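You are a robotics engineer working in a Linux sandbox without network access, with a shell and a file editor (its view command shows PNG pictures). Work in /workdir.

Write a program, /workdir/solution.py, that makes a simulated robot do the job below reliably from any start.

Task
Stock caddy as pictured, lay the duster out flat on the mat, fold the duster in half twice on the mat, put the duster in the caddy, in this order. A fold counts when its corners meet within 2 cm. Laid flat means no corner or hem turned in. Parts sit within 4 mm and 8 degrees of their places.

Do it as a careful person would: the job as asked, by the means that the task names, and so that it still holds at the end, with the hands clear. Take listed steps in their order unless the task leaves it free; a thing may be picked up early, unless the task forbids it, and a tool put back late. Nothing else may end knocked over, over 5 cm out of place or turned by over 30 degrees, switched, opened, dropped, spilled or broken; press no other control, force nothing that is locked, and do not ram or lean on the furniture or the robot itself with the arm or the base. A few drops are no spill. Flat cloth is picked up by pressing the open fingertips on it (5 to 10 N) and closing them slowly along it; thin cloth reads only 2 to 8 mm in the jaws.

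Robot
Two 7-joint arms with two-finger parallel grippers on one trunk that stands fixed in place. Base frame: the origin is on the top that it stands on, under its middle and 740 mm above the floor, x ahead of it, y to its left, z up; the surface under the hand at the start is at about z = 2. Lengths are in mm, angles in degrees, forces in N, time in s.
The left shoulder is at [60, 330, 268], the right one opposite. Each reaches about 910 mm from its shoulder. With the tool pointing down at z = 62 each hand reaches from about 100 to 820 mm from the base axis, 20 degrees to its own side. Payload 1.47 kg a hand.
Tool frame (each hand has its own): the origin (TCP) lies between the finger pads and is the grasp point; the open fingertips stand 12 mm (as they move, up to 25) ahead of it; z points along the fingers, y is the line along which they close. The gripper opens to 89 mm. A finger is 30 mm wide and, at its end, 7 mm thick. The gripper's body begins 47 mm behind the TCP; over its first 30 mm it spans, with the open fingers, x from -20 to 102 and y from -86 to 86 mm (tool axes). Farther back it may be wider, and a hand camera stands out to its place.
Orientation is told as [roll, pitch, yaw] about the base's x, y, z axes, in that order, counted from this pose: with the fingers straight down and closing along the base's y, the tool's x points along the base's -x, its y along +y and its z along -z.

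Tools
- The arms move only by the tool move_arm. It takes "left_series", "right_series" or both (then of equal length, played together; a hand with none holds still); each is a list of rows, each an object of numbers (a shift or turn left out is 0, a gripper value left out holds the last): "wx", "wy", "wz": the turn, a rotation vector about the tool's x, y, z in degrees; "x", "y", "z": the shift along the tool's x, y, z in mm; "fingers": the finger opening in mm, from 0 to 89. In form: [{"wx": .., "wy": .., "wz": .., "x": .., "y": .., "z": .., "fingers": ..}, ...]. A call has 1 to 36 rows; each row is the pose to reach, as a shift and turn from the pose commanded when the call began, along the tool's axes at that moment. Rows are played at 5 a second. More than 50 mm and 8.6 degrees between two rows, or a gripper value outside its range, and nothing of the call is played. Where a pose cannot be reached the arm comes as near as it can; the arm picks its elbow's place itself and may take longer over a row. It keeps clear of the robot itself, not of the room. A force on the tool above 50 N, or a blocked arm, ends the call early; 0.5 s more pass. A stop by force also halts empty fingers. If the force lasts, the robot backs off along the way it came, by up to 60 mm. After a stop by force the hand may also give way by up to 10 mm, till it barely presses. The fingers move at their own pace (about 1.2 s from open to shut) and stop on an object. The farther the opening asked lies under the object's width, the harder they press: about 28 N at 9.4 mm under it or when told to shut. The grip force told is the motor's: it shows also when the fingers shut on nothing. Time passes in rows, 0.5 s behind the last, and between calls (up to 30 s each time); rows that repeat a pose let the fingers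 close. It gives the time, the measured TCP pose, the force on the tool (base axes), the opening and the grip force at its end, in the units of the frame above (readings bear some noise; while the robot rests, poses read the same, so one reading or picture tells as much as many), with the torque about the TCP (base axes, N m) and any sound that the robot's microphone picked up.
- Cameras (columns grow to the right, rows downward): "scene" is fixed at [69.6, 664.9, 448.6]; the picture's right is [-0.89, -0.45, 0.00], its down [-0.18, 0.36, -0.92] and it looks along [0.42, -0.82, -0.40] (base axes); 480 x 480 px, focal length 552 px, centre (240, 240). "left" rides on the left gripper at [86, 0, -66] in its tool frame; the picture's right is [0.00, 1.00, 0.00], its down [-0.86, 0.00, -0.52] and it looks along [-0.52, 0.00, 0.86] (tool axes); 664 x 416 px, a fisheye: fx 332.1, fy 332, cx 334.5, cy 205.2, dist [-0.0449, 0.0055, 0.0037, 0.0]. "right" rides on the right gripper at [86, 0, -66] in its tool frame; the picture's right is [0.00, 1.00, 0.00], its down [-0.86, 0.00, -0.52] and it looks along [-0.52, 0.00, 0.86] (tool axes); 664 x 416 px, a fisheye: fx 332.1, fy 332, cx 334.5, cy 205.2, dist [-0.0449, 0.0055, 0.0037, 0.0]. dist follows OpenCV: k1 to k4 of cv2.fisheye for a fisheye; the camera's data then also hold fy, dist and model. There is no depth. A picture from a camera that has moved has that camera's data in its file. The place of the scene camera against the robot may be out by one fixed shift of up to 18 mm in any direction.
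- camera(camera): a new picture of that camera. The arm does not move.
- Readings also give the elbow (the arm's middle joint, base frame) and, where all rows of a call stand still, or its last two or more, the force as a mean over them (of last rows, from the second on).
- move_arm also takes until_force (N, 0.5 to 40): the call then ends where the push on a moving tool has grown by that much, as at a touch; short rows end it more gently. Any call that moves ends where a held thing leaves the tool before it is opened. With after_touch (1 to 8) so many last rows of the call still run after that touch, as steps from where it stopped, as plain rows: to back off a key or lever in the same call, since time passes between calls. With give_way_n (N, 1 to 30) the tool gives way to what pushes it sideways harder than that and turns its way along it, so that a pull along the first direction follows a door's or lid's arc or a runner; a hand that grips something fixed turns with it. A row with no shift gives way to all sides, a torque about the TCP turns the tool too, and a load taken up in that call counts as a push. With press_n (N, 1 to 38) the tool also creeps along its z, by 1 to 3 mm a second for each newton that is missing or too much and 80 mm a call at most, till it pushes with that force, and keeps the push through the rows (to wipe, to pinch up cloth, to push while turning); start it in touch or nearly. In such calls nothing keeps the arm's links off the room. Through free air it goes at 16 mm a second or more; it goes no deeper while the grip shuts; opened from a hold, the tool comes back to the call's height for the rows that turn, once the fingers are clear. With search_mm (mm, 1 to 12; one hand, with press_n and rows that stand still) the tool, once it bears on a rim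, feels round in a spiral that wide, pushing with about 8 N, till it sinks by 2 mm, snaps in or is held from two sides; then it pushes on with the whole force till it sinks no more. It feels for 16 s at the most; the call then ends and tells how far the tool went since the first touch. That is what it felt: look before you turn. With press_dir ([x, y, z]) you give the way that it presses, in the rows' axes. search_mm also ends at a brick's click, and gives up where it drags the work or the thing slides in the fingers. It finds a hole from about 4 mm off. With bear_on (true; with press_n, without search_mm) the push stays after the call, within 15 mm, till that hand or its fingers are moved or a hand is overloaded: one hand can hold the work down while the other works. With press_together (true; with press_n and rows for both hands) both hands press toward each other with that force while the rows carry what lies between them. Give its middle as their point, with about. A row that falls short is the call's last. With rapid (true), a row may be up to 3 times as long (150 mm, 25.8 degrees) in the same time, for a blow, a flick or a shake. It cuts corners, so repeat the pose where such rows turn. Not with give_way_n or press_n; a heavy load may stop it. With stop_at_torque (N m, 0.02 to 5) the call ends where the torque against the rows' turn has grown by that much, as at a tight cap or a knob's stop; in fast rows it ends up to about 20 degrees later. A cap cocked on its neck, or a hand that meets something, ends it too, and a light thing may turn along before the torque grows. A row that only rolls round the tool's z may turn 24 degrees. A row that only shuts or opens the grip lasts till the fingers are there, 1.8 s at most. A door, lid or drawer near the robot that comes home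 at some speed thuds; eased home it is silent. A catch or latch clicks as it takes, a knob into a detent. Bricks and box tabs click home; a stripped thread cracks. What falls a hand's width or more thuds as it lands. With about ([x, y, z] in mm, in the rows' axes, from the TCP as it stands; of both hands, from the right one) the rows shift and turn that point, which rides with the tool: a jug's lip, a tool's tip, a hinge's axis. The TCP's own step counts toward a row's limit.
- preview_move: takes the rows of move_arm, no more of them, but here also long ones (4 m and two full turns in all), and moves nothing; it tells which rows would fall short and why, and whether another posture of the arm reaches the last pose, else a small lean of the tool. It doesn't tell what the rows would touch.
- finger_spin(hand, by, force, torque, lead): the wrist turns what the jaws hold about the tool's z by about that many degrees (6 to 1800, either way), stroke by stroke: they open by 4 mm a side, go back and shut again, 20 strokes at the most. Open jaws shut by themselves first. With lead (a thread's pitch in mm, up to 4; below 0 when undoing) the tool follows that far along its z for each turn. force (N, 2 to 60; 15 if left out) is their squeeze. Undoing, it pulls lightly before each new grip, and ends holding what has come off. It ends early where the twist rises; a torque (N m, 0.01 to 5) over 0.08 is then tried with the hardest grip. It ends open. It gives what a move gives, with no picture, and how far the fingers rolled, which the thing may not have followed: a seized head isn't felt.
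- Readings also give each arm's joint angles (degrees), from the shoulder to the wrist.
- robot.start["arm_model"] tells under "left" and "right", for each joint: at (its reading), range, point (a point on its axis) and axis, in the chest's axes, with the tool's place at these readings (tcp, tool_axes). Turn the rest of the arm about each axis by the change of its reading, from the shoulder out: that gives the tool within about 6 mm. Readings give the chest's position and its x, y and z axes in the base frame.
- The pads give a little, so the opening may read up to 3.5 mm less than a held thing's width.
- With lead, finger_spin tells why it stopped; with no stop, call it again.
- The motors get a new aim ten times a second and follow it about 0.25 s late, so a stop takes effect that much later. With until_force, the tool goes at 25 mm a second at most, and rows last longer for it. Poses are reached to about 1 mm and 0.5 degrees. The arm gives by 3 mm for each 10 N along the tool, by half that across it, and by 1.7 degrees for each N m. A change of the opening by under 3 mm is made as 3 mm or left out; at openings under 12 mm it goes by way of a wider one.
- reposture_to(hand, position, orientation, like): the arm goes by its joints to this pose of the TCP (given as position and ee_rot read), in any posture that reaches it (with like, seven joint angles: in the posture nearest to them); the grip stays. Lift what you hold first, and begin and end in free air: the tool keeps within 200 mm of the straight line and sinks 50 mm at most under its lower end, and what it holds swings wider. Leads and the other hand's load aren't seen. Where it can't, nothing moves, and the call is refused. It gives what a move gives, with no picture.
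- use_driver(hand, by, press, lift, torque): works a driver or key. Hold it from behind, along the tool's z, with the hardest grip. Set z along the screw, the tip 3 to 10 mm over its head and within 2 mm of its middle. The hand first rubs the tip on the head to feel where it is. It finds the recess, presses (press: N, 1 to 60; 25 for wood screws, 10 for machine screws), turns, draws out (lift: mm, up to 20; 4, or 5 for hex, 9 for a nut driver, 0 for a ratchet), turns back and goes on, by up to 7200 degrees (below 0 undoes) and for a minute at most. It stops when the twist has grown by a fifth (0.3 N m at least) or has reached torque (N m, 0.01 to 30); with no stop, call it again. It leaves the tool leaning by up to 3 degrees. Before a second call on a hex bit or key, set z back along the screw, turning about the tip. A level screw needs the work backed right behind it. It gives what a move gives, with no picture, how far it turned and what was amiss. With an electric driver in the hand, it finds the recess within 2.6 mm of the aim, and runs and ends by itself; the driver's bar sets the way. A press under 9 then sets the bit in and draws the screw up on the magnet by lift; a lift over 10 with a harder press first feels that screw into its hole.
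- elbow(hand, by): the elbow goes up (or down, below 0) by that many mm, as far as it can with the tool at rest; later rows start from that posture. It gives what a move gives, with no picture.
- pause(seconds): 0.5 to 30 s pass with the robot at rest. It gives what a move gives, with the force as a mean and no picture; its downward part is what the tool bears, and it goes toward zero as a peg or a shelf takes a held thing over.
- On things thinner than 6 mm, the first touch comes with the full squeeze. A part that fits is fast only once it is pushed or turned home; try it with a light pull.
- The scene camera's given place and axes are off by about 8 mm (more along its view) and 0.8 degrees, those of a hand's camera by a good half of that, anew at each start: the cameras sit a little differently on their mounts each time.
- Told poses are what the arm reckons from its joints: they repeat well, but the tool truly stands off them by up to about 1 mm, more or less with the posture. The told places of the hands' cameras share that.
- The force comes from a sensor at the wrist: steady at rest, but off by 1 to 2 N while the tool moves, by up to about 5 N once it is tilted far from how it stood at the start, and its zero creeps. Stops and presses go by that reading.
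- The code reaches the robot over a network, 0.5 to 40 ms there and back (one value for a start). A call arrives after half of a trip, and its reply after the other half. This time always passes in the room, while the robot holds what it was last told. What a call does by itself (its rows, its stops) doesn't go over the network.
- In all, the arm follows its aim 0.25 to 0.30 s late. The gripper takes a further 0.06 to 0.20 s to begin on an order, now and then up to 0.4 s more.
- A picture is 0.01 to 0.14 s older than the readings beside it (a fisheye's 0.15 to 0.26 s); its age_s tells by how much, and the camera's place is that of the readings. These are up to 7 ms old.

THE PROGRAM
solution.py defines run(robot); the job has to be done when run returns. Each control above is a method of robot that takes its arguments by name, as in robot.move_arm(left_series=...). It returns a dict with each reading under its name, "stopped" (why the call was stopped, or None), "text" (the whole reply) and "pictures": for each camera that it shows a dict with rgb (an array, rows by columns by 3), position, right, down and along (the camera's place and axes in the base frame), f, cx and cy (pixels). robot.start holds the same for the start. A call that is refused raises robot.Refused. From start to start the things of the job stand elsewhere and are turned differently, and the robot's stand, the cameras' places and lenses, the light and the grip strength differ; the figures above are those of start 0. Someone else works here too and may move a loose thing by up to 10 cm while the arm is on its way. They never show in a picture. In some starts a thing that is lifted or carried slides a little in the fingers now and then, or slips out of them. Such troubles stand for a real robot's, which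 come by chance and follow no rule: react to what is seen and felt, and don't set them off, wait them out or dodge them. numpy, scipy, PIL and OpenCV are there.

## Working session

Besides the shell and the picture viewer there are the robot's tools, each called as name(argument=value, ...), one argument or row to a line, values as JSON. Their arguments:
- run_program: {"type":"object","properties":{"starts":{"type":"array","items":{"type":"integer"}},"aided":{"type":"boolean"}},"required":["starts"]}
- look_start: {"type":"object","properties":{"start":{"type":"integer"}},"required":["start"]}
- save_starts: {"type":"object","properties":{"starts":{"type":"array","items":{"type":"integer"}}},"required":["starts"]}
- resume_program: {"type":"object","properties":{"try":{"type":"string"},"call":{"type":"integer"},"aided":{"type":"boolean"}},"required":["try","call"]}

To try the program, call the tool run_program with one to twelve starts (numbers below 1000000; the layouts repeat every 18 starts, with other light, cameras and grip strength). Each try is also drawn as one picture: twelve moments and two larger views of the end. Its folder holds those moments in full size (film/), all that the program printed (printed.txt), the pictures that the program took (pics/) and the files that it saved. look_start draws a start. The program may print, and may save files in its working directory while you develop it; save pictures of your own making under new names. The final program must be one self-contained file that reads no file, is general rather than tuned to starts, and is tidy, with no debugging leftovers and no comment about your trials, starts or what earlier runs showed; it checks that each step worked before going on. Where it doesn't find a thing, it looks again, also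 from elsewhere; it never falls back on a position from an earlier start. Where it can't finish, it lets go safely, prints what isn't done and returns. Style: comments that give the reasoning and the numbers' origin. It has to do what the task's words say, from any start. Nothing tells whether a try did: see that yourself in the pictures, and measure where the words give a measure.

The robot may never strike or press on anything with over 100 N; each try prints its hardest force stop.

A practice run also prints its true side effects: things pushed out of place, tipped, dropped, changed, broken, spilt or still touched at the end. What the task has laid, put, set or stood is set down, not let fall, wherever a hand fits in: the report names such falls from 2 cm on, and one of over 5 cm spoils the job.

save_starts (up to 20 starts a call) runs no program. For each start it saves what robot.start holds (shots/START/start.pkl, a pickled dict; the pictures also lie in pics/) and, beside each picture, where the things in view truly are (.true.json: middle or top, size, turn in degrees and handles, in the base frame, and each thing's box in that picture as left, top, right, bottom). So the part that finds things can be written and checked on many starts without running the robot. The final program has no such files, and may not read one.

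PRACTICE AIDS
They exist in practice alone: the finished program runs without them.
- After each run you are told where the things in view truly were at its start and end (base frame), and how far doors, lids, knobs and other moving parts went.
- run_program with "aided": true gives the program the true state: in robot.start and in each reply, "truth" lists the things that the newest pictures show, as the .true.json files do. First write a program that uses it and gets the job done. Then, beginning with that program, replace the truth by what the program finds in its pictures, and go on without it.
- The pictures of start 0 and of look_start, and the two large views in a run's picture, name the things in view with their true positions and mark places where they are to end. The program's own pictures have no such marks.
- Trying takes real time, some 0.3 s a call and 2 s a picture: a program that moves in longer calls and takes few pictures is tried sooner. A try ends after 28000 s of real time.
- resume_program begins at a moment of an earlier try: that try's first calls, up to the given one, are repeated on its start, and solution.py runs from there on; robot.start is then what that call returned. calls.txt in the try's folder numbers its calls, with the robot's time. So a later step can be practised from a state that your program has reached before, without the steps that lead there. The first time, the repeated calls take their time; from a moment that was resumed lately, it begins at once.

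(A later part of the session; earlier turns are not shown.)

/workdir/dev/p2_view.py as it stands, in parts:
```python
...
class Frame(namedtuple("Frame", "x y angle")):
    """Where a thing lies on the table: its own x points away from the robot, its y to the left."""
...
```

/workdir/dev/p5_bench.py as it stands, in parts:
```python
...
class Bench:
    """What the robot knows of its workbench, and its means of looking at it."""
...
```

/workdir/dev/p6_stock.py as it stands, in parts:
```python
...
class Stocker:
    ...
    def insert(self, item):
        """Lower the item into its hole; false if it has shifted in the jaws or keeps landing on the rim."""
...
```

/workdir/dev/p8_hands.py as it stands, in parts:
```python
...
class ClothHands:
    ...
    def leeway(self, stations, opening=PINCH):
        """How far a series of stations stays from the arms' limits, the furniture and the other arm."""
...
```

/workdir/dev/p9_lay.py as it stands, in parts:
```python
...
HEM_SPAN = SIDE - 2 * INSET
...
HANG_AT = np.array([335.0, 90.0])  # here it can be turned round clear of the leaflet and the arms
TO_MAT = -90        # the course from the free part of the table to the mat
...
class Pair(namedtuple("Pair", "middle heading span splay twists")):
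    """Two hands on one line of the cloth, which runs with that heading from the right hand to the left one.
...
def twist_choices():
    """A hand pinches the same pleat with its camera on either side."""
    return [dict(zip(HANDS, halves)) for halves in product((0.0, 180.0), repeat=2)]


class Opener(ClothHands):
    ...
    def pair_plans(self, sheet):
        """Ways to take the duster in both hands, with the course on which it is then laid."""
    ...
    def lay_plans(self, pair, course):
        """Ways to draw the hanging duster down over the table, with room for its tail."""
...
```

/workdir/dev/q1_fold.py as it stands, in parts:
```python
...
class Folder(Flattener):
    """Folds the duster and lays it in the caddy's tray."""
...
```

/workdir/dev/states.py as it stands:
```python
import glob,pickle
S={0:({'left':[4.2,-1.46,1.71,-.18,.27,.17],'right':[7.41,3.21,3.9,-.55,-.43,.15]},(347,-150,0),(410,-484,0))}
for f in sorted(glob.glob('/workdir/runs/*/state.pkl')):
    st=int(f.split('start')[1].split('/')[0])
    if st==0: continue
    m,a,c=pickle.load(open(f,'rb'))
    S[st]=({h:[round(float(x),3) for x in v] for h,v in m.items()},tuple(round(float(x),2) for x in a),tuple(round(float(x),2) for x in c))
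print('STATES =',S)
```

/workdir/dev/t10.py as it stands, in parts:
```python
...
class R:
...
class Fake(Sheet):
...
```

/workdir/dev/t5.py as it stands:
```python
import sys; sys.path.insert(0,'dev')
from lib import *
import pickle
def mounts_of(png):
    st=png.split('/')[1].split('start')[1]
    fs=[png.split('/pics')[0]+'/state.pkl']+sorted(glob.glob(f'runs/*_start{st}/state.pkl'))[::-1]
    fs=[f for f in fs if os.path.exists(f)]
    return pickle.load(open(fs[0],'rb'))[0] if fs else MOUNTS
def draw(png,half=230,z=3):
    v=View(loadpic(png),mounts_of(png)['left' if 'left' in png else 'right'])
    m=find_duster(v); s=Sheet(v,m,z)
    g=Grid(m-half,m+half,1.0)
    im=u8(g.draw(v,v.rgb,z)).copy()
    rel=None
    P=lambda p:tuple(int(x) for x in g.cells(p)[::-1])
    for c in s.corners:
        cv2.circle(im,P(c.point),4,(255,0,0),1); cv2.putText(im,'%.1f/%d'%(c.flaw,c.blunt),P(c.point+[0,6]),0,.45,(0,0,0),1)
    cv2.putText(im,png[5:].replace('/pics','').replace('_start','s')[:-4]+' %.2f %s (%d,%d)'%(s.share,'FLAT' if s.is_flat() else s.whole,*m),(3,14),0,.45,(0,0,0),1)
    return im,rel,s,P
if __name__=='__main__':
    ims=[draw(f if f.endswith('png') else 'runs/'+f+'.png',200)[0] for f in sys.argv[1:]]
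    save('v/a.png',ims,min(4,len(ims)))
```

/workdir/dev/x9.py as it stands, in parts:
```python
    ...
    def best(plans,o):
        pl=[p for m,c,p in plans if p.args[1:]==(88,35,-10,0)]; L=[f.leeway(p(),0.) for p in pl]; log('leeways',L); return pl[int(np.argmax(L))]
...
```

```bash
cd /workdir; cat dev/t10.py | sed -n 8,40p; cat > dev/t23.py <<'EOF'
import sys; sys.path.insert(0,'dev')
from t10 import *
for mat in ((347,-150),(347,-250),(297,-200),(297,-250),(247,-200)):
    b=Bench(R(0)); b.leaflet=(-240,212); b.mat=Frame(*mat,0); b.caddy=Frame(mat[0]+67,mat[1]-325,0); f=Folder(b); print('MAT',mat)
    for way in (1,-1):
        for tw in twist_choices():
            pl=f.best(f.lay_plans(Pair(HANG_AT,TO_MAT+90*way,HEM_SPAN+8,0,tw),TO_MAT))
            if pl: print('  ',way,list(tw.values()),(pl.args[0].middle-mat).round(),pl.args[0].splay,pl.args[1:],'room %.0f'%f.leeway(pl()))
    for c in ((400,80),(360,60),(380,40)):
        f.tail=np.array([-1.,0]); f.sound_head=True; pl=f.best(f.pair_plans(Fake(np.array(c,float)))); print('   from',c,pl and (pl[0].middle.round(),round(pl[0].heading),pl[0].twists,pl[1:]))
EOF
python3 dev/t23.py; grep -a "PAIR\|  lay\|TROUBLE\|LOOK" runs/062_start9/log.txt | sed -E 's/^\[ *[0-9]+\] //; s/ AB.*//' | cut -c1-170 | sed -n 8,40p
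```

```text
    def __init__(s,c,ang=0,size=(274,274)):
        s.box=Frame(*c,ang); s.size=np.array(size,float); s.middle=np.array(c,float); s.share=0.98
        s.quad=s.box.world(np.array([(1,-1),(1,1),(-1,1),(-1,-1)])*s.size/2); s.outline=Sheet.evenly(np.vstack([np.linspace(s.quad[k],s.quad[(k+1)%4],200) for k in range(4)]))
        s.grid=Grid(s.middle-300,s.middle+300,1.); s.mask=(np.abs(s.box.local(s.grid.points))<s.size/2).all(-1); s.depth=ndimage.distance_transform_edt(s.mask)
        s.corners=s.find_corners(); s.sharp=[True]*4; s.hidden=0; s.blunt=np.zeros(4)
def D(st): return {h[0]:(*p.position.astype(int).tolist(),int(p.yaw),int(np.linalg.norm(p.lean))) for h,p in st.items()}
def hems(f,s):
    out={}
    plans=list(f.pair_plans(s))
    for k in range(4):
        mid=(s.quad[k]+s.quad[(k+1)%4])/2
        t=time.time(); pl=f.best([p for p in plans if dist(p[2][0].middle,mid)<40])
        out['flnr'[k]]=pl and (pl[1],pl[2],pl[0].splay)
    return out
if __name__=='__main__':
  for mat in ((347,-150),(347,-250),(297,-200),(297,-250),(247,-200)):
    b=Bench(R(0)); b.leaflet=(-240,212); b.mat=Frame(*mat,0); b.caddy=Frame(mat[0]+67,mat[1]-325,0); f=Folder(b); print('MAT',mat)
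    if 'lay' in sys.argv:
      for way,course in ((1,0),(-1,180),(1,-90),(-1,-90)):
        out=[]
        for tw in twist_choices():
            t=time.time(); pl=f.best(f.lay_plans(Pair(HANG_AT,course+90*way,238.,0,tw),course))
            out.append(pl and (*pl.args[0].middle.astype(int).tolist(),pl.args[0].splay,*pl.args[1:],'%.1fs'%(time.time()-t)))
        print(' lay',way,course,*out)
        ok=[o for o in out[2:]+out[:2] if o]
        if not ok: continue
        c=np.array(ok[0][:2])-95*bearing(course); s=Fake(c)
        print('   stretch',[(pl:=f.best(f.stretch_plans(s,w),0.)) and (pl.args[0],pl.args[3]) for w in range(4)],'next',hems(f,s))
        if course==-90:
            for k in range(4):
                t=time.time(); st=f.best(f.draw_plans(s),0.)
                print('   draw %.1fs'%(time.time()-t),c.round(),st and (D(st[0]),D(st[1])))
                if not st: break
MAT (347, -150)
   1 [0.0, 0.0] [ 20. -32.] 0 (310, 1) room 6
   1 [180.0, 0.0] [-10. -32.] 0 (340, 1) room 6
   1 [180.0, 180.0] [-10. -32.] 0 (340, 1) room 6
   -1 [0.0, 0.0] [-10.  18.] 0 (340, 1) room 19
   -1 [180.0, 0.0] [-10.  18.] 0 (340, 1) room 18
   -1 [180.0, 180.0] [-10.  68.] 0 (310, 1) room 15
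   from (400, 80) (array([285.,  80.]), 90, {'left': 0.0, 'right': 0.0}, (-1, -90))
   from (360, 60) (array([245.,  60.]), 90, {'left': 0.0, 'right': 0.0}, (-1, -90))
   from (380, 40) (array([265.,  40.]), 90, {'left': 0.0, 'right': 0.0}, (-1, -90))
MAT (347, -250)
   1 [0.0, 0.0] [20. 68.] 0 (310, 1) room 6
   1 [180.0, 0.0] [-10.  68.] 0 (340, 1) room 6
   1 [180.0, 180.0] [-10.  68.] 0 (340, 1) room 6
   -1 [0.0, 0.0] [-10. 118.] 0 (340, 1) room 19
   -1 [180.0, 0.0] [-10. 118.] 0 (340, 1) room 18
   -1 [180.0, 180.0] [ 20. 118.] 0 (340, 1) room 11
   from (400, 80) (array([285.,  80.]), 90, {'left': 0.0, 'right': 0.0}, (-1, -90))
   from (360, 60) (array([245.,  60.]), 90, {'left': 0.0, 'right': 0.0}, (-1, -90))
   from (380, 40) (array([265.,  40.]), 90, {'left': 0.0, 'right': 0.0}, (-1, -90))
MAT (297, -200)
   1 [180.0, 180.0] [ 5. 68.] 0 (310, 1) room 5
   -1 [0.0, 0.0] [-10.  68.] 0 (340, 1) room 19
   from (400, 80) (array([285.,  80.]), 90, {'left': 0.0, 'right': 0.0}, (-1, -90))
   from (360, 60) (array([245.,  60.]), 90, {'left': 0.0, 'right': 0.0}, (-1, -90))
   from (380, 40) (array([265.,  40.]), 90, {'left': 0.0, 'right': 0.0}, (-1, -90))
MAT (297, -250)
   1 [180.0, 180.0] [ 5. 93.] 0 (340, 1) room 5
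   -1 [0.0, 0.0] [-10.  93.] 0 (340, 1) room 19
   from (400, 80) (array([285.,  80.]), 90, {'left': 0.0, 'right': 0.0}, (-1, -90))
   from (360, 60) (array([245.,  60.]), 90, {'left': 0.0, 'right': 0.0}, (-1, -90))
   from (380, 40) (array([265.,  40.]), 90, {'left': 0.0, 'right': 0.0}, (-1, -90))
MAT (247, -200)
   -1 [0.0, 0.0] [ 5. 68.] 0 (340, 1) room 3
   from (400, 80) (array([285.,  80.]), 90, {'left': 0.0, 'right': 0.0}, (-1, -90))
   from (360, 60) (array([245.,  60.]), 90, {'left': 0.0, 'right': 0.0}, (-1, -90))
   from (380, 40) (array([265.,  40.]), 90, {'left': 0.0, 'right': 0.0}, (-1, -90))
PAIR way -1 course 180 span 120 splay 24 {'left': ([355, 156], 232, ''), 'right': ([286, 66], 236, 'B33')}
  lay [{'l': [570, 158, 357], 'r': [570, 40, 357]}, {'l': [273, 158, 31], 'r': [273, 40, 31]}]
LOOK 0.62 t 473 [[297,99,1],[442,203,1],[435,-5,6],[239,17,2]]
PAIR way -1 course 180 span 189 splay 16 {'left': ([450, 214], 195, 'D14'), 'right': ([283, 166], 190, '')}
  lay [{'l': [570, 193, 359], 'r': [570, 5, 359]}, {'l': [273, 193, 33], 'r': [273, 5, 33]}]
LOOK 0.72 t 539 [[301,9,3],[253,217,1],[463,210,1],[412,-51,3]]
PAIR way 1 course 0 span 224 splay 0 {'left': ([437, 195], 259, 'C29'), 'right': ([396, -24], 76, 'B30')}
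  lay [{'l': [198, 361, 358], 'r': [198, 117, 358]}, {'l': [517, 361, 34], 'r': [517, 117, 34]}]
LOOK 0.91 t 604 [[298,111,1],[321,348,1],[550,386,1],[564,114,4]]
LOOK 0.96 t 640 [[321,91,1],[340,332,1],[589,366,1],[594,90,3]]
LOOK 0.94 t 658 [[282,136,1],[301,367,1],[538,418,1],[553,143,3]]
PAIR way 1 course 0 span 228 splay 0 {'left': ([518, 391], 274, 'C33'), 'right': ([530, 163], 90, 'B30')}
TROUBLE left and right hand did not arrive: stopped in row 3 (right hand): the held thing left the tool; the commanded pose is now the measured one
LOOK 0.93 t 710 [[348,191,1],[349,429,1],[587,483,1],[611,212,3]]
LOOK 0.93 t 730 [[312,230,1],[312,460,1],[539,532,1],[572,261,4]]
PAIR way -1 course 180 span 227 splay 0 {'left': ([337, 483], 268, 'D34'), 'right': ([332, 256], 97, 'A33')}
  lay [{'l': [591, 287, 358], 'r': [591, 51, 358]}, {'l': [273, 287, 34], 'r': [273, 51, 34]}]
LOOK 0.79 t 793 [[235,32,1],[304,268,8],[441,341,1],[484,71,4]]
PAIR way 1 course 0 span 226 splay 0 {'left': ([423, 313], 280, 'C32'), 'right': ([460, 90], 275, 'B30')}
  lay [{'l': [228, 319, 358], 'r': [228, 89, 358]}, {'l': [517, 319, 34], 'r': [517, 89, 34]}]
LOOK 0.87 t 864 [[303,70,1],[327,310,1],[550,340,1],[550,67,3]]
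LOOK 0.96 t 896 [[315,62,1],[337,318,1],[601,324,1],[585,50,5]]
LOOK 0.77 t 915 [[291,133,1],[285,324,1],[516,382,1],[557,108,5]]
PAIR way 1 course 0 span 230 splay 0 {'left': ([496, 354], 281, 'C33'), 'right': ([533, 127], 275, 'B30')}
  lay [{'l': [228, 318, 358], 'r': [228, 90, 358]}, {'l': [517, 318, 34], 'r': [517, 90, 34]}]
LOOK 0.93 t 978 [[300,72,1],[314,340,2],[572,335,1],[551,69,1]]
LOOK 0.98 t 1012 [[313,62,1],[332,332,3],[597,325,1],[586,51,4]]
LOOK 0.72 t 1032 [[286,158,1],[270,321,1],[481,395,1],[548,127,4]]
PAIR way 1 course 0 span 227 splay 0 {'left': ([466, 366], 289, 'C32'), 'right': ([523, 146], 97, 'B31')}
  lay [{'l': [198, 353, 358], 'r': [198, 125, 358]}, {'l': [517, 353, 34], 'r': [517, 125, 34]}]
LOOK 0.89 t 1092 [[291,110,1],[312,376,1],[545,374,1],[544,106,1]]
LOOK 0.97 t 1128 [[298,101,1],[318,369,1],[576,366,1],[569,91,1]]
LOOK 0.59 t 1147 [[278,222,1],[275,357,1],[420,404,1],[527,166,1]]
```

```bash
cd /workdir; sed -E 's/^\[ *[0-9]+\] //' runs/062_start8/log.txt | grep -a -A8 "LOOK 0.95 t 1039" | cut -c1-220; sed -E 's/^\[ *[0-9]+\] //' runs/062_start7/log.txt | grep -a -B9 "no room to lay" | cut -c1-200; sed -E 's/^\[ *[0-9]+\] //' runs/062_start4/log.txt | grep -a -A75 "LOOK 0.97 t 439" | grep -a "LOOK\|hanging\|taut\|released\|slid" | sed 's/ top.*//' | cut -c1-150 | head -32
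```

```text
LOOK 0.95 t 1039 [[169,-378,2],[444,-369,2],[438,-101,6],[176,-105,5]] AB 273 DC 268 AD 275 BC 262 AC 386 BD 376 top 16 0.95 open 88.7 0.0
    False [263. 257. 267. 270.] [10.  4. 19.  7.] 13.1 SSSS [ 303. -240.    1.] [273. 275.] [0.8, 0.8, 1.1, 1.5]
STRETCH 1 [{'l': [192, -113], 'r': [422, -108]}, {'l': [168, -97], 'r': [424, -89]}]
squared from [  67.    2.  -36.  136.    2.   42. -151.] in 1.6 t=1049.8 right [422.5, -108.7, 109.7] [-0.2, 0.0, 0.9] F [-0.1, 0.3, 0.5] open 0.0 18.3 q [44, 2, -12, 136, 0, 42, -149] 
slid None [array([ 4.5, -0.5,  2.8]), array([-2.7, -0.2,  3. ])] t 1066 [[166,-367,3],[439,-358,2],[440,-84,2],[157,-90,6]] AB 277 DC 274 AD 273 BC 283 AC 394 BD 389 top 9 0.99 open 0.0 0.0
LOOK 0.47 t 1079 [[193,-294,2],[467,-265,2],[287,-236,23],[167,-120,9]] AB 176 DC 184 AD 276 BC 167 AC 112 BD 333 top 46 0.49 open 88.7 0.0
    False [ 47. 302. 170. 270.] [12. 64. 22. 24.] 79.5 S..S [ 311. -191.    4.] [292. 188.] [0.4, 0.4, 3.7]
PAIR way 1 course 0 span 260 splay 16 {'left': ([203, -135], 157, 'B39'), 'right': ([429, -230], 337, 'D50')}
squared from [-37. -20. 113. 132.  10.  31.  48.] in 3.2 t=1098.8 left [203.4, -134.5, 109.4] [0.1, 15.7, 156.9] F [0.2, 0.1, -0.6] open 29.9 0.0 q [87, 8, -10, 131, -20, 32, 70] 
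LOOK 0.93 t 567 [[483,-279,2],[213,-260,2],[276,-12,2],[493,-4,2]] AB 275 DC 256 AD 271 BC 217 AC 338 BD 379 top 18 0.94 open 88.8 0.0
    False [270. 234. 260. 265.] [ 4. 12. 37.  8.] 23.6 SS.S [ 355. -134.   -3.] [268. 276.] [0.4, 0.9, 1.1, 2.5]
PAIR way 1 course -90 span 230 splay 16 {'left': ([466, -32], 266, 'B39'), 'right': ([460, -247], 267, 'A38')}
squared from [ 70.  21. -34. 117.  38.  42.  98.] in 1.5 t=577.7 left [466.8, -33.3, 110.2] [0.3, -15.7, -93.3] F [-0.4, 0.2, 0.0] open 29.6 0.1 q [30, 17, 8, 118, 17, 36, 111] 
squared from [ 79.  -5. -73. 142.  18.  39. -96.] in 1.8 t=587.8 right [460.7, -248.2, 109.9] [-0.2, 15.9, -93.0] F [-0.4, 0.1, -0.1] open 30.0 0.1 q [34, -1, -28, 141, 23, 40, -99] 
  level l0.8 r-0.0 l0.5 r-0.0
pinched [2.4, 2.0] from [2.4, 2.0] t 614 [[470,-278,2],[228,-268,2],[283,-15,2],[485,-7,2]] AB 271 DC 259 AD 242 BC 202 AC 323 BD 366 top 22 0.88 open 2.4 2.0
  taut 204 + 14 of 150 tension 0.9 (0.4) True
hanging t 622 [[196,77,324],[204,110,99],[466,74,104],[470,81,315]] AB 274 DC 265 AD 228 BC 211 AC 348 BD 344 top 345 0.07 open 2.4 2.4
TROUBLE there is no room to lay the duster down
LOOK 0.97 t 439 [[481,-66,1],[214,-43,2],[230,231,5],[502,203,3]] AB 270 DC 274 AD 268 BC 273 AC 389 BD 379
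  taut 212 + 15 of 129 tension 0.7 (0.0) True
hanging t 486 [[473,79,336],[205,79,326],[200,82,94],[471,95,99]] AB 238 DC 232 AD 268 BC 271 AC 365 BD 350
released t 498 [[469,-152,2],[208,-141,3],[198,50,2],[471,44,1]] AB 196 DC 191 AD 261 BC 273 AC 338 BD 322
LOOK 0.79 t 508 [[467,-158,2],[206,-144,2],[198,50,2],[471,44,1]] AB 202 DC 194 AD 261 BC 273 AC 340 BD 325
slid None [array([0.3, 1.7, 2.9]), array([-0.1,  0. ,  0.2])] t 531 [[467,-189,2],[204,-188,2],[192,32,1],[467,31,1]] AB 220 DC 220 AD 263 BC 275 AC 3
LOOK 0.86 t 544 [[467,-189,2],[204,-188,2],[192,32,1],[467,31,1]] AB 220 DC 220 AD 263 BC 275 AC 353 BD 342
  taut 221 + 16 of 120 tension 1.6 (0.0) True
hanging t 588 [[340,-54,128],[336,217,121],[340,226,304],[333,-48,298]] AB 170 DC 183 AD 271 BC 274 AC 331 BD 319
released t 600 [[328,-24,1],[324,248,5],[495,254,1],[516,-19,1]] AB 188 DC 171 AD 272 BC 274 AC 324 BD 329
LOOK 0.76 t 610 [[328,-24,1],[324,248,4],[509,255,1],[516,-19,1]] AB 188 DC 185 AD 272 BC 274 AC 333 BD 329
slid None [array([-0.3, -1.4,  3.4]), array([-0.8,  2.1,  2.5])] t 638 [[421,-29,1],[415,245,5],[607,256,1],[611,-22,1]] AB 190 DC 192 AD 274 BC 278 A
LOOK 0.78 t 649 [[421,-29,1],[414,244,4],[607,256,1],[611,-21,1]] AB 190 DC 193 AD 273 BC 277 AC 340 BD 330
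  taut 218 + 11 of 122 tension 1.0 (0.2) True
hanging t 701 [[474,91,333],[211,79,325],[212,96,86],[471,109,99]] AB 235 DC 240 AD 263 BC 260 AC 360 BD 346
released t 713 [[476,-123,2],[212,-138,9],[209,56,1],[472,35,1]] AB 158 DC 194 AD 265 BC 264 AC 321 BD 312
LOOK 0.73 t 722 [[477,-128,2],[212,-138,10],[209,56,1],[472,35,1]] AB 163 DC 194 AD 265 BC 264 AC 325 BD 312
  taut 213 + 25 of 127 tension 1.3 (-0.5) True
hanging t 767 [[335,-49,134],[331,218,131],[338,225,294],[336,-47,295]] AB 161 DC 163 AD 267 BC 272 AC 317 BD 312
released t 779 [[371,-17,6],[331,240,1],[506,254,1],[512,-17,1]] AB 141 DC 176 AD 260 BC 271 AC 303 BD 314
LOOK 0.67 t 789 [[371,-17,6],[331,240,1],[506,254,1],[512,-17,1]] AB 141 DC 176 AD 260 BC 271 AC 303 BD 314
  taut 214 + 14 of 127 tension 1.4 (-0.1) True
hanging t 829 [[473,96,309],[202,77,323],[217,84,112],[481,100,132]] AB 177 DC 212 AD 272 BC 265 AC 323 BD 339
released t 841 [[473,-101,5],[215,-130,4],[225,93,3],[494,64,1]] AB 166 DC 223 AD 260 BC 271 AC 315 BD 340
LOOK 0.78 t 850 [[474,-100,4],[220,-140,2],[225,93,3],[494,66,1]] AB 167 DC 233 AD 257 BC 270 AC 315 BD 343
slid None [array([0.3, 0.6, 0. ]), array([ 0.1, -0.2,  0.5])] t 879 [[467,-163,6],[218,-204,2],[221,45,4],[490,12,1]] AB 177 DC 249 AD 252 BC 271 AC 3
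LOOK 0.82 t 892 [[467,-163,6],[218,-203,2],[221,45,4],[490,12,1]] AB 177 DC 248 AD 252 BC 271 AC 322 BD 347
LOOK 0.82 t 918 [[471,-173,5],[225,-206,2],[223,40,3],[493,9,1]] AB 183 DC 246 AD 248 BC 272 AC 327 BD 344
  taut 216 + 16 of 124 tension 1.3 (-0.2) True
hanging t 960 [[340,-49,105],[323,213,104],[344,227,324],[345,-50,323]] AB 218 DC 221 AD 263 BC 277 AC 352 BD 343
released t 972 [[358,-18,5],[304,237,11],[535,255,3],[537,-19,6]] AB 179 DC 232 AD 261 BC 274 AC 325 BD 346
```

```bash
cd /workdir && wc -l dev/p[0-9]_*.py dev/q[0-9]_*.py dev/dbg.py dev/d2.py && cat dev/mk.sh && cat dev/d2.py && cat dev/dbg.py
```

```text
    65 dev/p0_head.py
   255 dev/p1_motion.py
   159 dev/p2_view.py
   147 dev/p3_fix.py
   173 dev/p4_items.py
   170 dev/p5_bench.py
   356 dev/p6_stock.py
   129 dev/p7_sheet.py
   247 dev/p8_hands.py
   244 dev/p9_lay.py
   165 dev/q0_flat.py
   251 dev/q1_fold.py
    61 dev/dbg.py
     9 dev/d2.py
  2431 total
#!/bin/sh
# development build: all parts, the logging helpers and a driver
cd /workdir; python3 dev/states.py > /tmp/states.py; cat dev/p[0-9]_*.py dev/q[0-9]_*.py dev/dbg.py /tmp/states.py "$@" > solution.py 2>/dev/null; python3 -m py_compile solution.py && date
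def drive(robot):
    b=Bench(robot); a=b.arms
    views=b.survey(); log('t',b.arms.reading['t'],b.mat,b.caddy,b.leaflet)
    pickle.dump((b.mounts,tuple(b.mat),tuple(b.caddy)),open('state.pkl','wb'))
    mid=find_duster(views[0])
    Stocker(b,views).stock()
    b.relocate_leaflet(); log('STOCKED',a.reading['t'],b.leaflet); f=Folder(b)
    f.put_away(np.array(mid,float)); log('DONE',a.reading['t'])
    for h in HANDS: b.park(h)
import json, time, pickle
T0=time.time()
def log(*a):
    with open('log.txt','a') as f: print('[%4.0f]'%(time.time()-T0),*a,file=f)
def truth(arms,n):
    r=None
    for t in arms.reading.get('truth',[]):
        if t['name']==n: r=t
    return r
def show(arms,h,tag=''):
    L=arms.reading; log(tag,'t=%.1f'%L['t'],h,L[h+'_position'],L[h+'_ee_rot'],'F',L[h+'_force'],'open',L[h+'_opening'],L[h+'_finger_force'],'q',[int(v) for v in L[h+'_joint angles']],arms.stopped or '')
def dus(arms,tag=''):
    d=truth(arms,'duster')
    if d: log(tag,'t=%.0f'%arms.reading['t'],'own',[[int(v) for v in c] for c in d['own_corners']],'open',d['lies_open'],'top',d['top_z'],{k:v for k,v in d.items() if k not in('name','own_corners','corners','lies_open','top_z','box','centre')} or '')
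np.set_printoptions(precision=2,suppress=True,linewidth=250,legacy='1.25')
def resumed(robot,start):
    if 'arm_model' not in robot.start:
        robot.start['arm_model']={'left':{'point':[[60,330,0]]},'right':{'point':[[60,-330,0]]}}
    b=Bench(robot); m,mat,caddy=STATES[start]
    for h in HANDS: b.mounts[h][:]=m[h]
    b.leaflet=(-240,212); b.mat=Frame(*mat); b.caddy=Frame(*caddy)
    return b
def own(arms): return np.array(truth(arms,'duster')['own_corners'])
def pw(a,tag):
    d=truth(a,'duster')
    if not d: return log(tag,'t %.0f'%a.reading['t'],'open',a.opening('left'),a.opening('right'))
    o=own(a); log(tag,'t %.0f'%a.reading['t'],str(o.astype(int).tolist()).replace(' ',''),'AB %.0f DC %.0f AD %.0f BC %.0f AC %.0f BD %.0f'%tuple(dist(o[i],o[j]) for i,j in ((0,3),(1,2),(0,1),(3,2),(0,2),(3,1))),'top %d'%d['top_z'],d['lies_open'],'open',a.opening('left'),a.opening('right'))
def logitem(arms,item,s):
    t=truth(arms,item.name)
    if s.score>0.3 and t:
        e=(s.foot+s.axis*item.height/2-t['centre'])[:2]
        if s.score<0.5 or s.axis[2]<.5 or np.abs(e).max()>2.5: log('  see',item.name,'%.2f'%s.score,e.round(1),'LYING' if s.axis[2]<.5 else '')
    elif s.score>0.3: log('  see',item.name,'%.2f'%s.score,s.foot.round(),'LYING' if s.axis[2]<.5 else '')
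def run(robot):
    import traceback; log("clock",time.strftime("%H:%M:%S"))
    try: drive(robot)
    except Exception: log('CRASH',traceback.format_exc()[-900:])
def near(a,p):
    if not truth(a,'duster'): return ''
    d=np.linalg.norm(own(a)[:,:2]-p[:2],axis=1); return ' '.join('%s%d'%('ADCB'[k],d[k]) for k in np.argsort(d) if d[k]<60)
CAP=3900
class TimeUp(BaseException): pass
def run(robot):
    import traceback; log("clock",time.strftime("%H:%M:%S"))
    try: drive(robot)
    except TimeUp: log('TIMEUP')
    except Exception: log('CRASH',traceback.format_exc()[-900:])
def variant(a,n): return int(abs(sum(a.robot.start['left_position'])+sum(a.robot.start['right_position']))*10+.5)%n
def rehearse(f,sheet):
    a=f.arms; spine=bearing(wrap(sheet.box.angle,heading(-f.tail),90.))
    plan,side=f.best(f.stow_plans(sheet,spine),SPINE_PINCH) or (None,0)
    if not plan: return sheet
    grip=plan()[0]['right']; end=sheet.middle+(HALF/2-2*STRIP)*spine
    st=[{'right':p} for p in (grip,plan()[1]['right'],*(tips_at(end-g*spine,MAT_Z+z,grip.yaw,lean_toward(-spine,15*(g>0))) for g,z in lay_path(2*STRIP)))]
    if f.leeway(st)<0: log('no rehearsal'); return sheet
    log('REHEARSE',side); f.take_spine(st[0],side); f.carry(st[1:3],step=18.); a.call('pause',seconds=2.5); pw(a,'hung')
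    f.carry(st[3:],step=15.); pw(a,'down'); f.leave_spine(side)
    s=f.look(sheet.middle,330.,PACK_Z); f.is_pack(s,2); f.bench.park('left'); return s
def spread(a):
    if not truth(a,'duster'): return ''
    o=own(a); return 'SPREAD %.0f xy %.0f'%(max(dist(p,q) for p in o for q in o),max(dist(p[:2],q[:2]) for p in o for q in o))
```

```bash
cd /workdir && cat dev/q1_*.py
```

```text
# ---------------------------------------------------------------------------------------------
# Folding the duster and putting it away
# ---------------------------------------------------------------------------------------------

HALF = SIDE / 2
PACK_Z = 8.0        # the height of the folded duster's outline
FOUR_LAYERS = 3.8   # its thickness, as the jaws read it
LET_GO = 22.0       # fingers that open no wider than this don't push the layers about
FINGER_END = 7.0
# The first fold's crease is the spine. To take it, the inner fingertip pins all layers, and the outer one sweeps in.
# Near its ends the first fold's pinch leaves one strip standing, and the second fold takes no more than that.
END_PINCH, END_PIN, END_INSET = 38.0, 29.0, 20.0
# The two spines of the finished pack are gathered up together, by a little more than two strips.
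PACK_PINCH, PACK_PIN = 47.0, 38.0
PACK_AXLE = 90.0    # led sideways over the mat, the pack turns about a point this far behind the fingers
OVER_RIM = ((-95, 20), (-45, 62), (55, 62), (105, 33), (145, 15))  # (way past the tray's rim, fingertips' height)
# The second fold's arc: (angle round the spine's middle, height, lean outward, share of the lean backward).
SWING = ((12, 35, 5, 0), (35, 60, 10, 0.67), (55, 60, 10, 1), (72, 55, 10, 1), (90, 50, 10, 1), (110, 48, 10, 1),
         (130, 48, 10, 1), (145, 48, 10, 1))
# Its end: (distance inside the spine, height). Any lower, the fingertips would drag the half that stays.
LANDING = ((31, 45), (19, 28), (9, 14))


def pinned(pin, yaw, spine, opening, drop):
    """The pose that has the inner fingertip on a point, and the outer one `drop` lower, toward `spine`."""
    pose = Pose(pin, yaw, lean_toward(-spine, min(np.degrees(np.arcsin(drop / (opening + FINGER_END))), 13.0)))
    outward = pose.axes[:, 1] * np.sign(pose.axes[:2, 1] @ spine)
    return pose.moved(opening / 2 * outward - tip_reach(opening) * pose.axes[:, 2])


class Folder(Flattener):
    """Folds the duster and lays it in the caddy's tray."""

    def __init__(self, bench):
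        super().__init__(bench)
        self.longer_end = None  # after the first fold: toward the end at which the lower layer sticks out

    def fold_plans(self, sheet):
        """Ways to lift the line between the near half and the far one, and lay it down as the pack's far edge."""
        mat = self.bench.mat
        ends = (sheet.quad[[0, 1]] + sheet.quad[[3, 2]]) / 2
        line, forward, hang = ends[1] - ends[0], bearing(mat.angle), HALF - STRIP

        def stations(inset, twists, place, drag, lean):
            pair = Pair(ends.mean(0), heading(line), np.linalg.norm(line) - 2 * inset, 0, twists)
            laid = pair._replace(middle=mat.world(place), heading=wrap(mat.angle + 90, pair.heading))
            # The hands go forward faster than down, which sweeps the hems back and draws the layers straight.
            path = (hang + drag + 10, hang + 27), (hang + drag, hang + 8), (drag / 3 + 18, 24), (8, 12), (0, 9)
            # They end upright, which leaves their pleats standing for the second fold.
            return [pair.touching(), pair.at(hang + 20), *(
                laid.at(MAT_Z + z, -to_go * forward, lean_toward(-forward, lean * (to_go > 0))) for to_go, z in path)]

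        # The nearer and the farther left the pack lies, the gentler is its way to the caddy.
        for inset, twists, x, drag, lean in product((18, 30, 42), twist_choices(), (65, 85, 105, 125), (60, 40, 20),
                                                    (TRAIL_LEAN, 10)):
            plan = partial(stations, inset, twists, (x, 24), drag, lean)
            yield lean / 20 + drag / 40 - inset / 24 - x / 60, plan, plan

    def fold_once(self, sheet):
        """Lifted along its middle line, the duster hangs corner to corner; so it is laid down again."""
        plan = self.best(self.fold_plans(sheet), WIDE_PINCH)
        if not plan:
            raise Trouble("there is no room to fold the duster")
        stations = plan()
        # The cloth is never quite square. Its far half ends up below, shifted toward the longer diagonal's end.
        self.longer_end = np.array([0.0, 1.0 if dist(*sheet.quad[[1, 3]]) - dist(*sheet.quad[[0, 2]]) > 3 else -1.0])
        log('FOLD',plan.args,self.longer_end,[{h[0]:(p.position.astype(int).tolist(),int(p.yaw)) for h,p in st.items()} for st in (stations[0],stations[-1])])  #DBG
        self.pinch(stations[0], WIDE_PINCH)
        if not all(1.4 < self.arms.opening(hand) < 3.6 for hand in HANDS):  # one clean pleat reads 2 to 3 mm
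            self.release(HANDS, WIDE_PINCH)
            raise Trouble("the middle line could not be pinched up")
        self.carry(stations[1:3], step=18.0)
        self.arms.call("pause", seconds=2.0)
        pw(self.arms,'hung')  #DBG
        self.carry(stations[3:], step=15.0)
        self.arms.set_fingers(HANDS, LET_GO)
        self.rise(HANDS)
        self.tail = -bearing(self.bench.mat.angle)
        return self.look(middle_of(stations[-1]) + 55 * self.tail, 330.0, PACK_Z)

    def spine_of(self, sheet):
        """The direction in which the spine faces, and its middle."""
        spine = bearing(wrap(sheet.box.angle, heading(-self.tail), 90.0))
        centre = sheet.box.world((0, 0))
        return spine, centre + ((sheet.outline - centre) @ spine).max() * spine

    def let_go(self):
        self.arms.set_fingers(["right"], LET_GO)
        self.rise(["right"])
        pw(self.arms,'let go')  #DBG

    def swing_plans(self, sheet):
        """Ways to lead one end of the spine round its middle to the other end.

        The hand passes over the pack's open side, low enough for the half that stays to lie still, and turns
        half round, so that the half it leads rolls over. Only the spine holds both layers, hence this way.
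        """
        spine, middle = self.spine_of(sheet)
        radius = np.hypot(HALF - END_INSET, END_PIN - 9)

        def stations(end, side, trail):
            along = end * leftward(spine)
            # With this lean the inner finger bears the push and the outer one reaches below the spine's top.
            grip = touching(middle + (HALF - END_INSET) * along + (END_PINCH / 2 - END_PIN) * spine,
                            heading(spine) + 90 * side, lean_toward(-spine, 2.0))
            poses = [grip := self.arms.unwound("right", grip)]
            for angle, z, outward_lean, share in SWING:
                ray = bearing(heading(along) + end * angle)
                poses.append(tips_at(middle + np.sqrt(radius ** 2 - z ** 2) * ray, z,
                                     grip.yaw + end * np.interp(angle, (10, 160), (0, 180)),
                                     lean_toward(ray, outward_lean) + lean_toward(-end * leftward(ray), share * trail)))
            for inside, z in LANDING:
                poses.append(tips_at(middle - np.sqrt((radius + 3) ** 2 - z ** 2) * along - inside * spine, z,
                                     grip.yaw + end * 180, lean_toward(-spine, TRAIL_LEAN)))
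            return [{"right": pose} for pose in poses]

        # The lower layer goes round the outside of the new fold, which uses up what it has to spare at its end.
        for end, side, trail in product((1, -1), (1, -1), (15, 5)):
            plan = partial(stations, end, side, trail)
            yield 2 * end * leftward(spine) @ self.longer_end + trail / 20, plan, plan

    def take_end(self, grip, spine):
        self.approach(grip, END_PINCH, ())
        inner = -np.sign(grip["right"].axes[:2, 1] @ spine)
        openings = [END_PINCH, END_PINCH, *np.linspace(END_PINCH, 13, 9), 13]
        self.arms.press({"right": finger_rows(END_PINCH, openings, inner)}, PIN_FORCE)
        self.shut(grip)
        if not self.holds("right", FIRM_PLEAT):
            self.let_go()
            raise Trouble("the fingers missed the spine")

    def fold_again(self, sheet):
        plan = self.best(self.swing_plans(sheet), END_PINCH)
        if not plan:
            raise Trouble("there is no room to fold the duster again")
        stations, (spine, middle) = plan(), self.spine_of(sheet)
        log('SWING',plan.args,[{h[0]:(p.position.astype(int).tolist(),int(p.yaw)) for h,p in st.items()} for st in (stations[0],stations[-1])])  #DBG
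        self.take_end(stations[0], spine)
        self.carry(stations[1:-3], step=14.0)
        self.carry(stations[-3:], step=6.0)
        self.let_go()
        return self.look((middle + middle_of(stations[-1]) - HALF * spine) / 2, 260.0, PACK_Z)

    def stow_plans(self, sheet):
        """Ways to take the pack by its spine and lead it like a trailer: round, over the rim and along the tray.

        It is never lifted off, since a hanging pack drapes and its corners come apart.
        """
        spine, middle = self.spine_of(sheet)
        edge = ((sheet.outline - middle) @ spine)[np.abs((sheet.outline - middle) @ leftward(spine)) < 15].max()
        pin, caddy, rim = middle + (edge - PACK_PIN) * spine, self.bench.caddy, TRAY_SIZE[1] / 2
        courses = np.linspace(heading(spine), wrap(caddy.angle - 90, heading(spine)), 10)

        def stations(side, steer, slant, lane, tilt):
            grip = pinned(at_height(pin, MAT_Z + FOUR_LAYERS), courses[0] + 90 * side, spine, PACK_PINCH, FOUR_LAYERS)
            way = [(pin + 10 * spine, courses[0])]
            for before, course in zip(courses, courses[1:]):
                step = np.radians(abs(course - before)) * PACK_AXLE / np.sin(np.radians(steer))
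                way.append((way[-1][0] + step * bearing((before + course) / 2 + np.sign(course - before) * steer), course))
            # It then slants into its lane, and ends with the spine 14 mm short of the far wall.
            x, y = caddy.local(way[-1][0]) - TRAY_MIDDLE
            for gone in np.linspace(0, y + rim - 14 - PACK_PIN, 2 + int(abs(y + rim) // 14))[1:]:
                shift = np.clip(lane - x, *(sense * gone * np.tan(np.radians(slant)) for sense in (-1, 1)))
                way.append((caddy.world(TRAY_MIDDLE + (x + shift, y - gone)), courses[-1]))
            poses = [grip := self.arms.unwound("right", grip)]
            for point, course in way:
                z = np.interp(rim - caddy.local(point)[1], *np.transpose(OVER_RIM))
                lean = lean_toward(-bearing(course), 15.0) + lean_toward(-leftward(bearing(course)), tilt * (z > 19))
                poses.append(self.arms.drawn_out("right", tips_at(point, z, grip.yaw + course - courses[0], lean)))
            return [{"right": pose} for pose in poses]

        def checked(plan):
            """The stations, if the pack's side gets past the items and ends within the tray."""
            sides = np.array([station["right"].position[:2] + (HALF / 2 + 2) * bearing(caddy.angle) for station in plan()])
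            fits = caddy.local(sides[-5])[0] - TRAY_MIDDLE[0] < TRAY_SIZE[0] / 2 - 5
            return plan() if fits and self.bench.caddy_room(at_height(sides, CADDY_TOP + 20)) > 0 else None

        for side, steer, slant, lane, tilt in product((1, -1), (60, 68, 78, 88), (25, 35, 45), (0, -10, 10), (0, 8)):
            plan = partial(stations, side, steer, slant, lane, tilt)
            yield -abs(steer - 66) / 15 - slant / 15 - abs(lane) / 30 - tilt / 8, partial(checked, plan), plan

    def take_pack(self, grip, spine):
        """The hand leans more as it closes: were the outer fingertip to rise, it would ride over the lower spine."""
        arms = self.arms
        self.level(self.approach(grip, PACK_PINCH, ()), PACK_PINCH)
        now = arms.aim["right"]
        outward = now.axes[:, 1] * np.sign(now.axes[:2, 1] @ spine)
        pin = now.position - PACK_PINCH / 2 * outward + tip_reach(PACK_PINCH) * now.axes[:, 2]
        drop = np.clip(-outward[2] * (PACK_PINCH + FINGER_END), FOUR_LAYERS - 0.3, FOUR_LAYERS + 0.4) - 0.3
        openings = [PACK_PINCH, PACK_PINCH, *np.arange(PACK_PINCH, 11, -3), 6, 0, 0, 0]
        rows = [arms.rows("right", [pinned(pin - 0.01 * k * UP, now.yaw, spine, opening, drop)], opening)[0]
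                for k, opening in enumerate(openings)]
        arms.press({"right": rows}, PINCH_FORCE)
        show(arms,'right','gathered T %s'%arms.torque('right')); arms.robot.camera(camera='right')  #DBG
        arms.follow({"right": [arms.aim["right"].moved(UP * z) for z in (2, 4, 6)]}, fingers=0)
        pw(arms,'spine drop %.1f'%(-outward[2] * (PACK_PINCH + FINGER_END)))  #DBG
        if not self.holds("right", FOUR_LAYERS - 0.5):
            self.let_go()
            raise Trouble("the fingers missed one of the pack's spines")

    def stow(self, sheet):
        """Take the folded duster by its spine and lay it in the caddy's tray; gives the sight of it there."""
        arms = self.arms
        self.bench.park("left")
        self.bench.relocate_caddy()
        plan = self.best(self.stow_plans(sheet), 0.0)
        if not plan:
            raise Trouble("there is no room to lay the duster in the caddy")
        stations = plan()
        log('STOW',plan.args,[{h[0]:(p.position.astype(int).tolist(),int(p.yaw)) for h,p in st.items()} for st in (stations[0],stations[10],stations[-1])])  #DBG
        spine = self.spine_of(sheet)[0]
        self.take_pack(stations[0], spine)
        try:
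            self.carry(stations[1:11], step=10.0)
            pw(arms,'turned'); arms.robot.camera(camera='right')  #DBG
            self.carry(stations[11:], step=14.0)
        finally:  # should it slip out on the way, the pack has turned as far as the hand
            self.tail = -bearing(heading(spine) + arms.aim["right"].yaw - stations[0]["right"].yaw)
        self.let_go()
        arms.go("right", arms.aim["right"].at_z(190.0))
        return self.look(self.bench.caddy.world(TRAY_MIDDLE), 300.0, PACK_Z + 2)

    def is_pack(self, sheet, folds):
        """Whether the duster shows folded so often. Corners 20 mm apart make the pack at least 10 mm too wide."""
        spare = np.sort(sheet.size) - (HALF, SIDE / folds)
        log('  PACK',folds,spare.round(),round(sheet.share*SIDE**2/np.prod(sheet.size),3),sheet.blunt.round(),spread(self.arms))  #DBG
        return -20 < spare.min() and spare.max() < 14 and sheet.share * SIDE ** 2 > 0.88 * np.prod(sheet.size)

    def in_tray(self, sheet):
        return (np.abs(self.bench.caddy.local(sheet.outline) - TRAY_MIDDLE) < TRAY_SIZE / 2 + 2).all()

    def put_away(self, middle):
        """Lay the duster flat, fold it twice and stow it. What isn't a neat pack on the way is opened again."""
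        folds, sheet = 0, None
        for _ in range(9):
            if folds == 0:
                sheet = self.lay_flat(middle, folded=sheet is not None and sheet.share < 0.7)
            try:
                sheet = (self.fold_once, self.fold_again, self.stow)[folds](sheet)
                if folds == 2 and self.is_pack(sheet, 2) and self.in_tray(sheet):
                    return
                folds = min(folds + 1, 2)
            except Trouble as why:
                print(f"Trying again: {why}")
                log('TROUBLE',why)  #DBG
                self.set_down()
                sheet = self.look(sheet.middle, z=PACK_Z)
            if not (folds and self.is_pack(sheet, folds) and self.on_mat(sheet.outline)):
                log('REDO')  #DBG
                folds, middle, self.tail = 0, sheet.middle, None
        raise Trouble("the duster would not stay folded")
```

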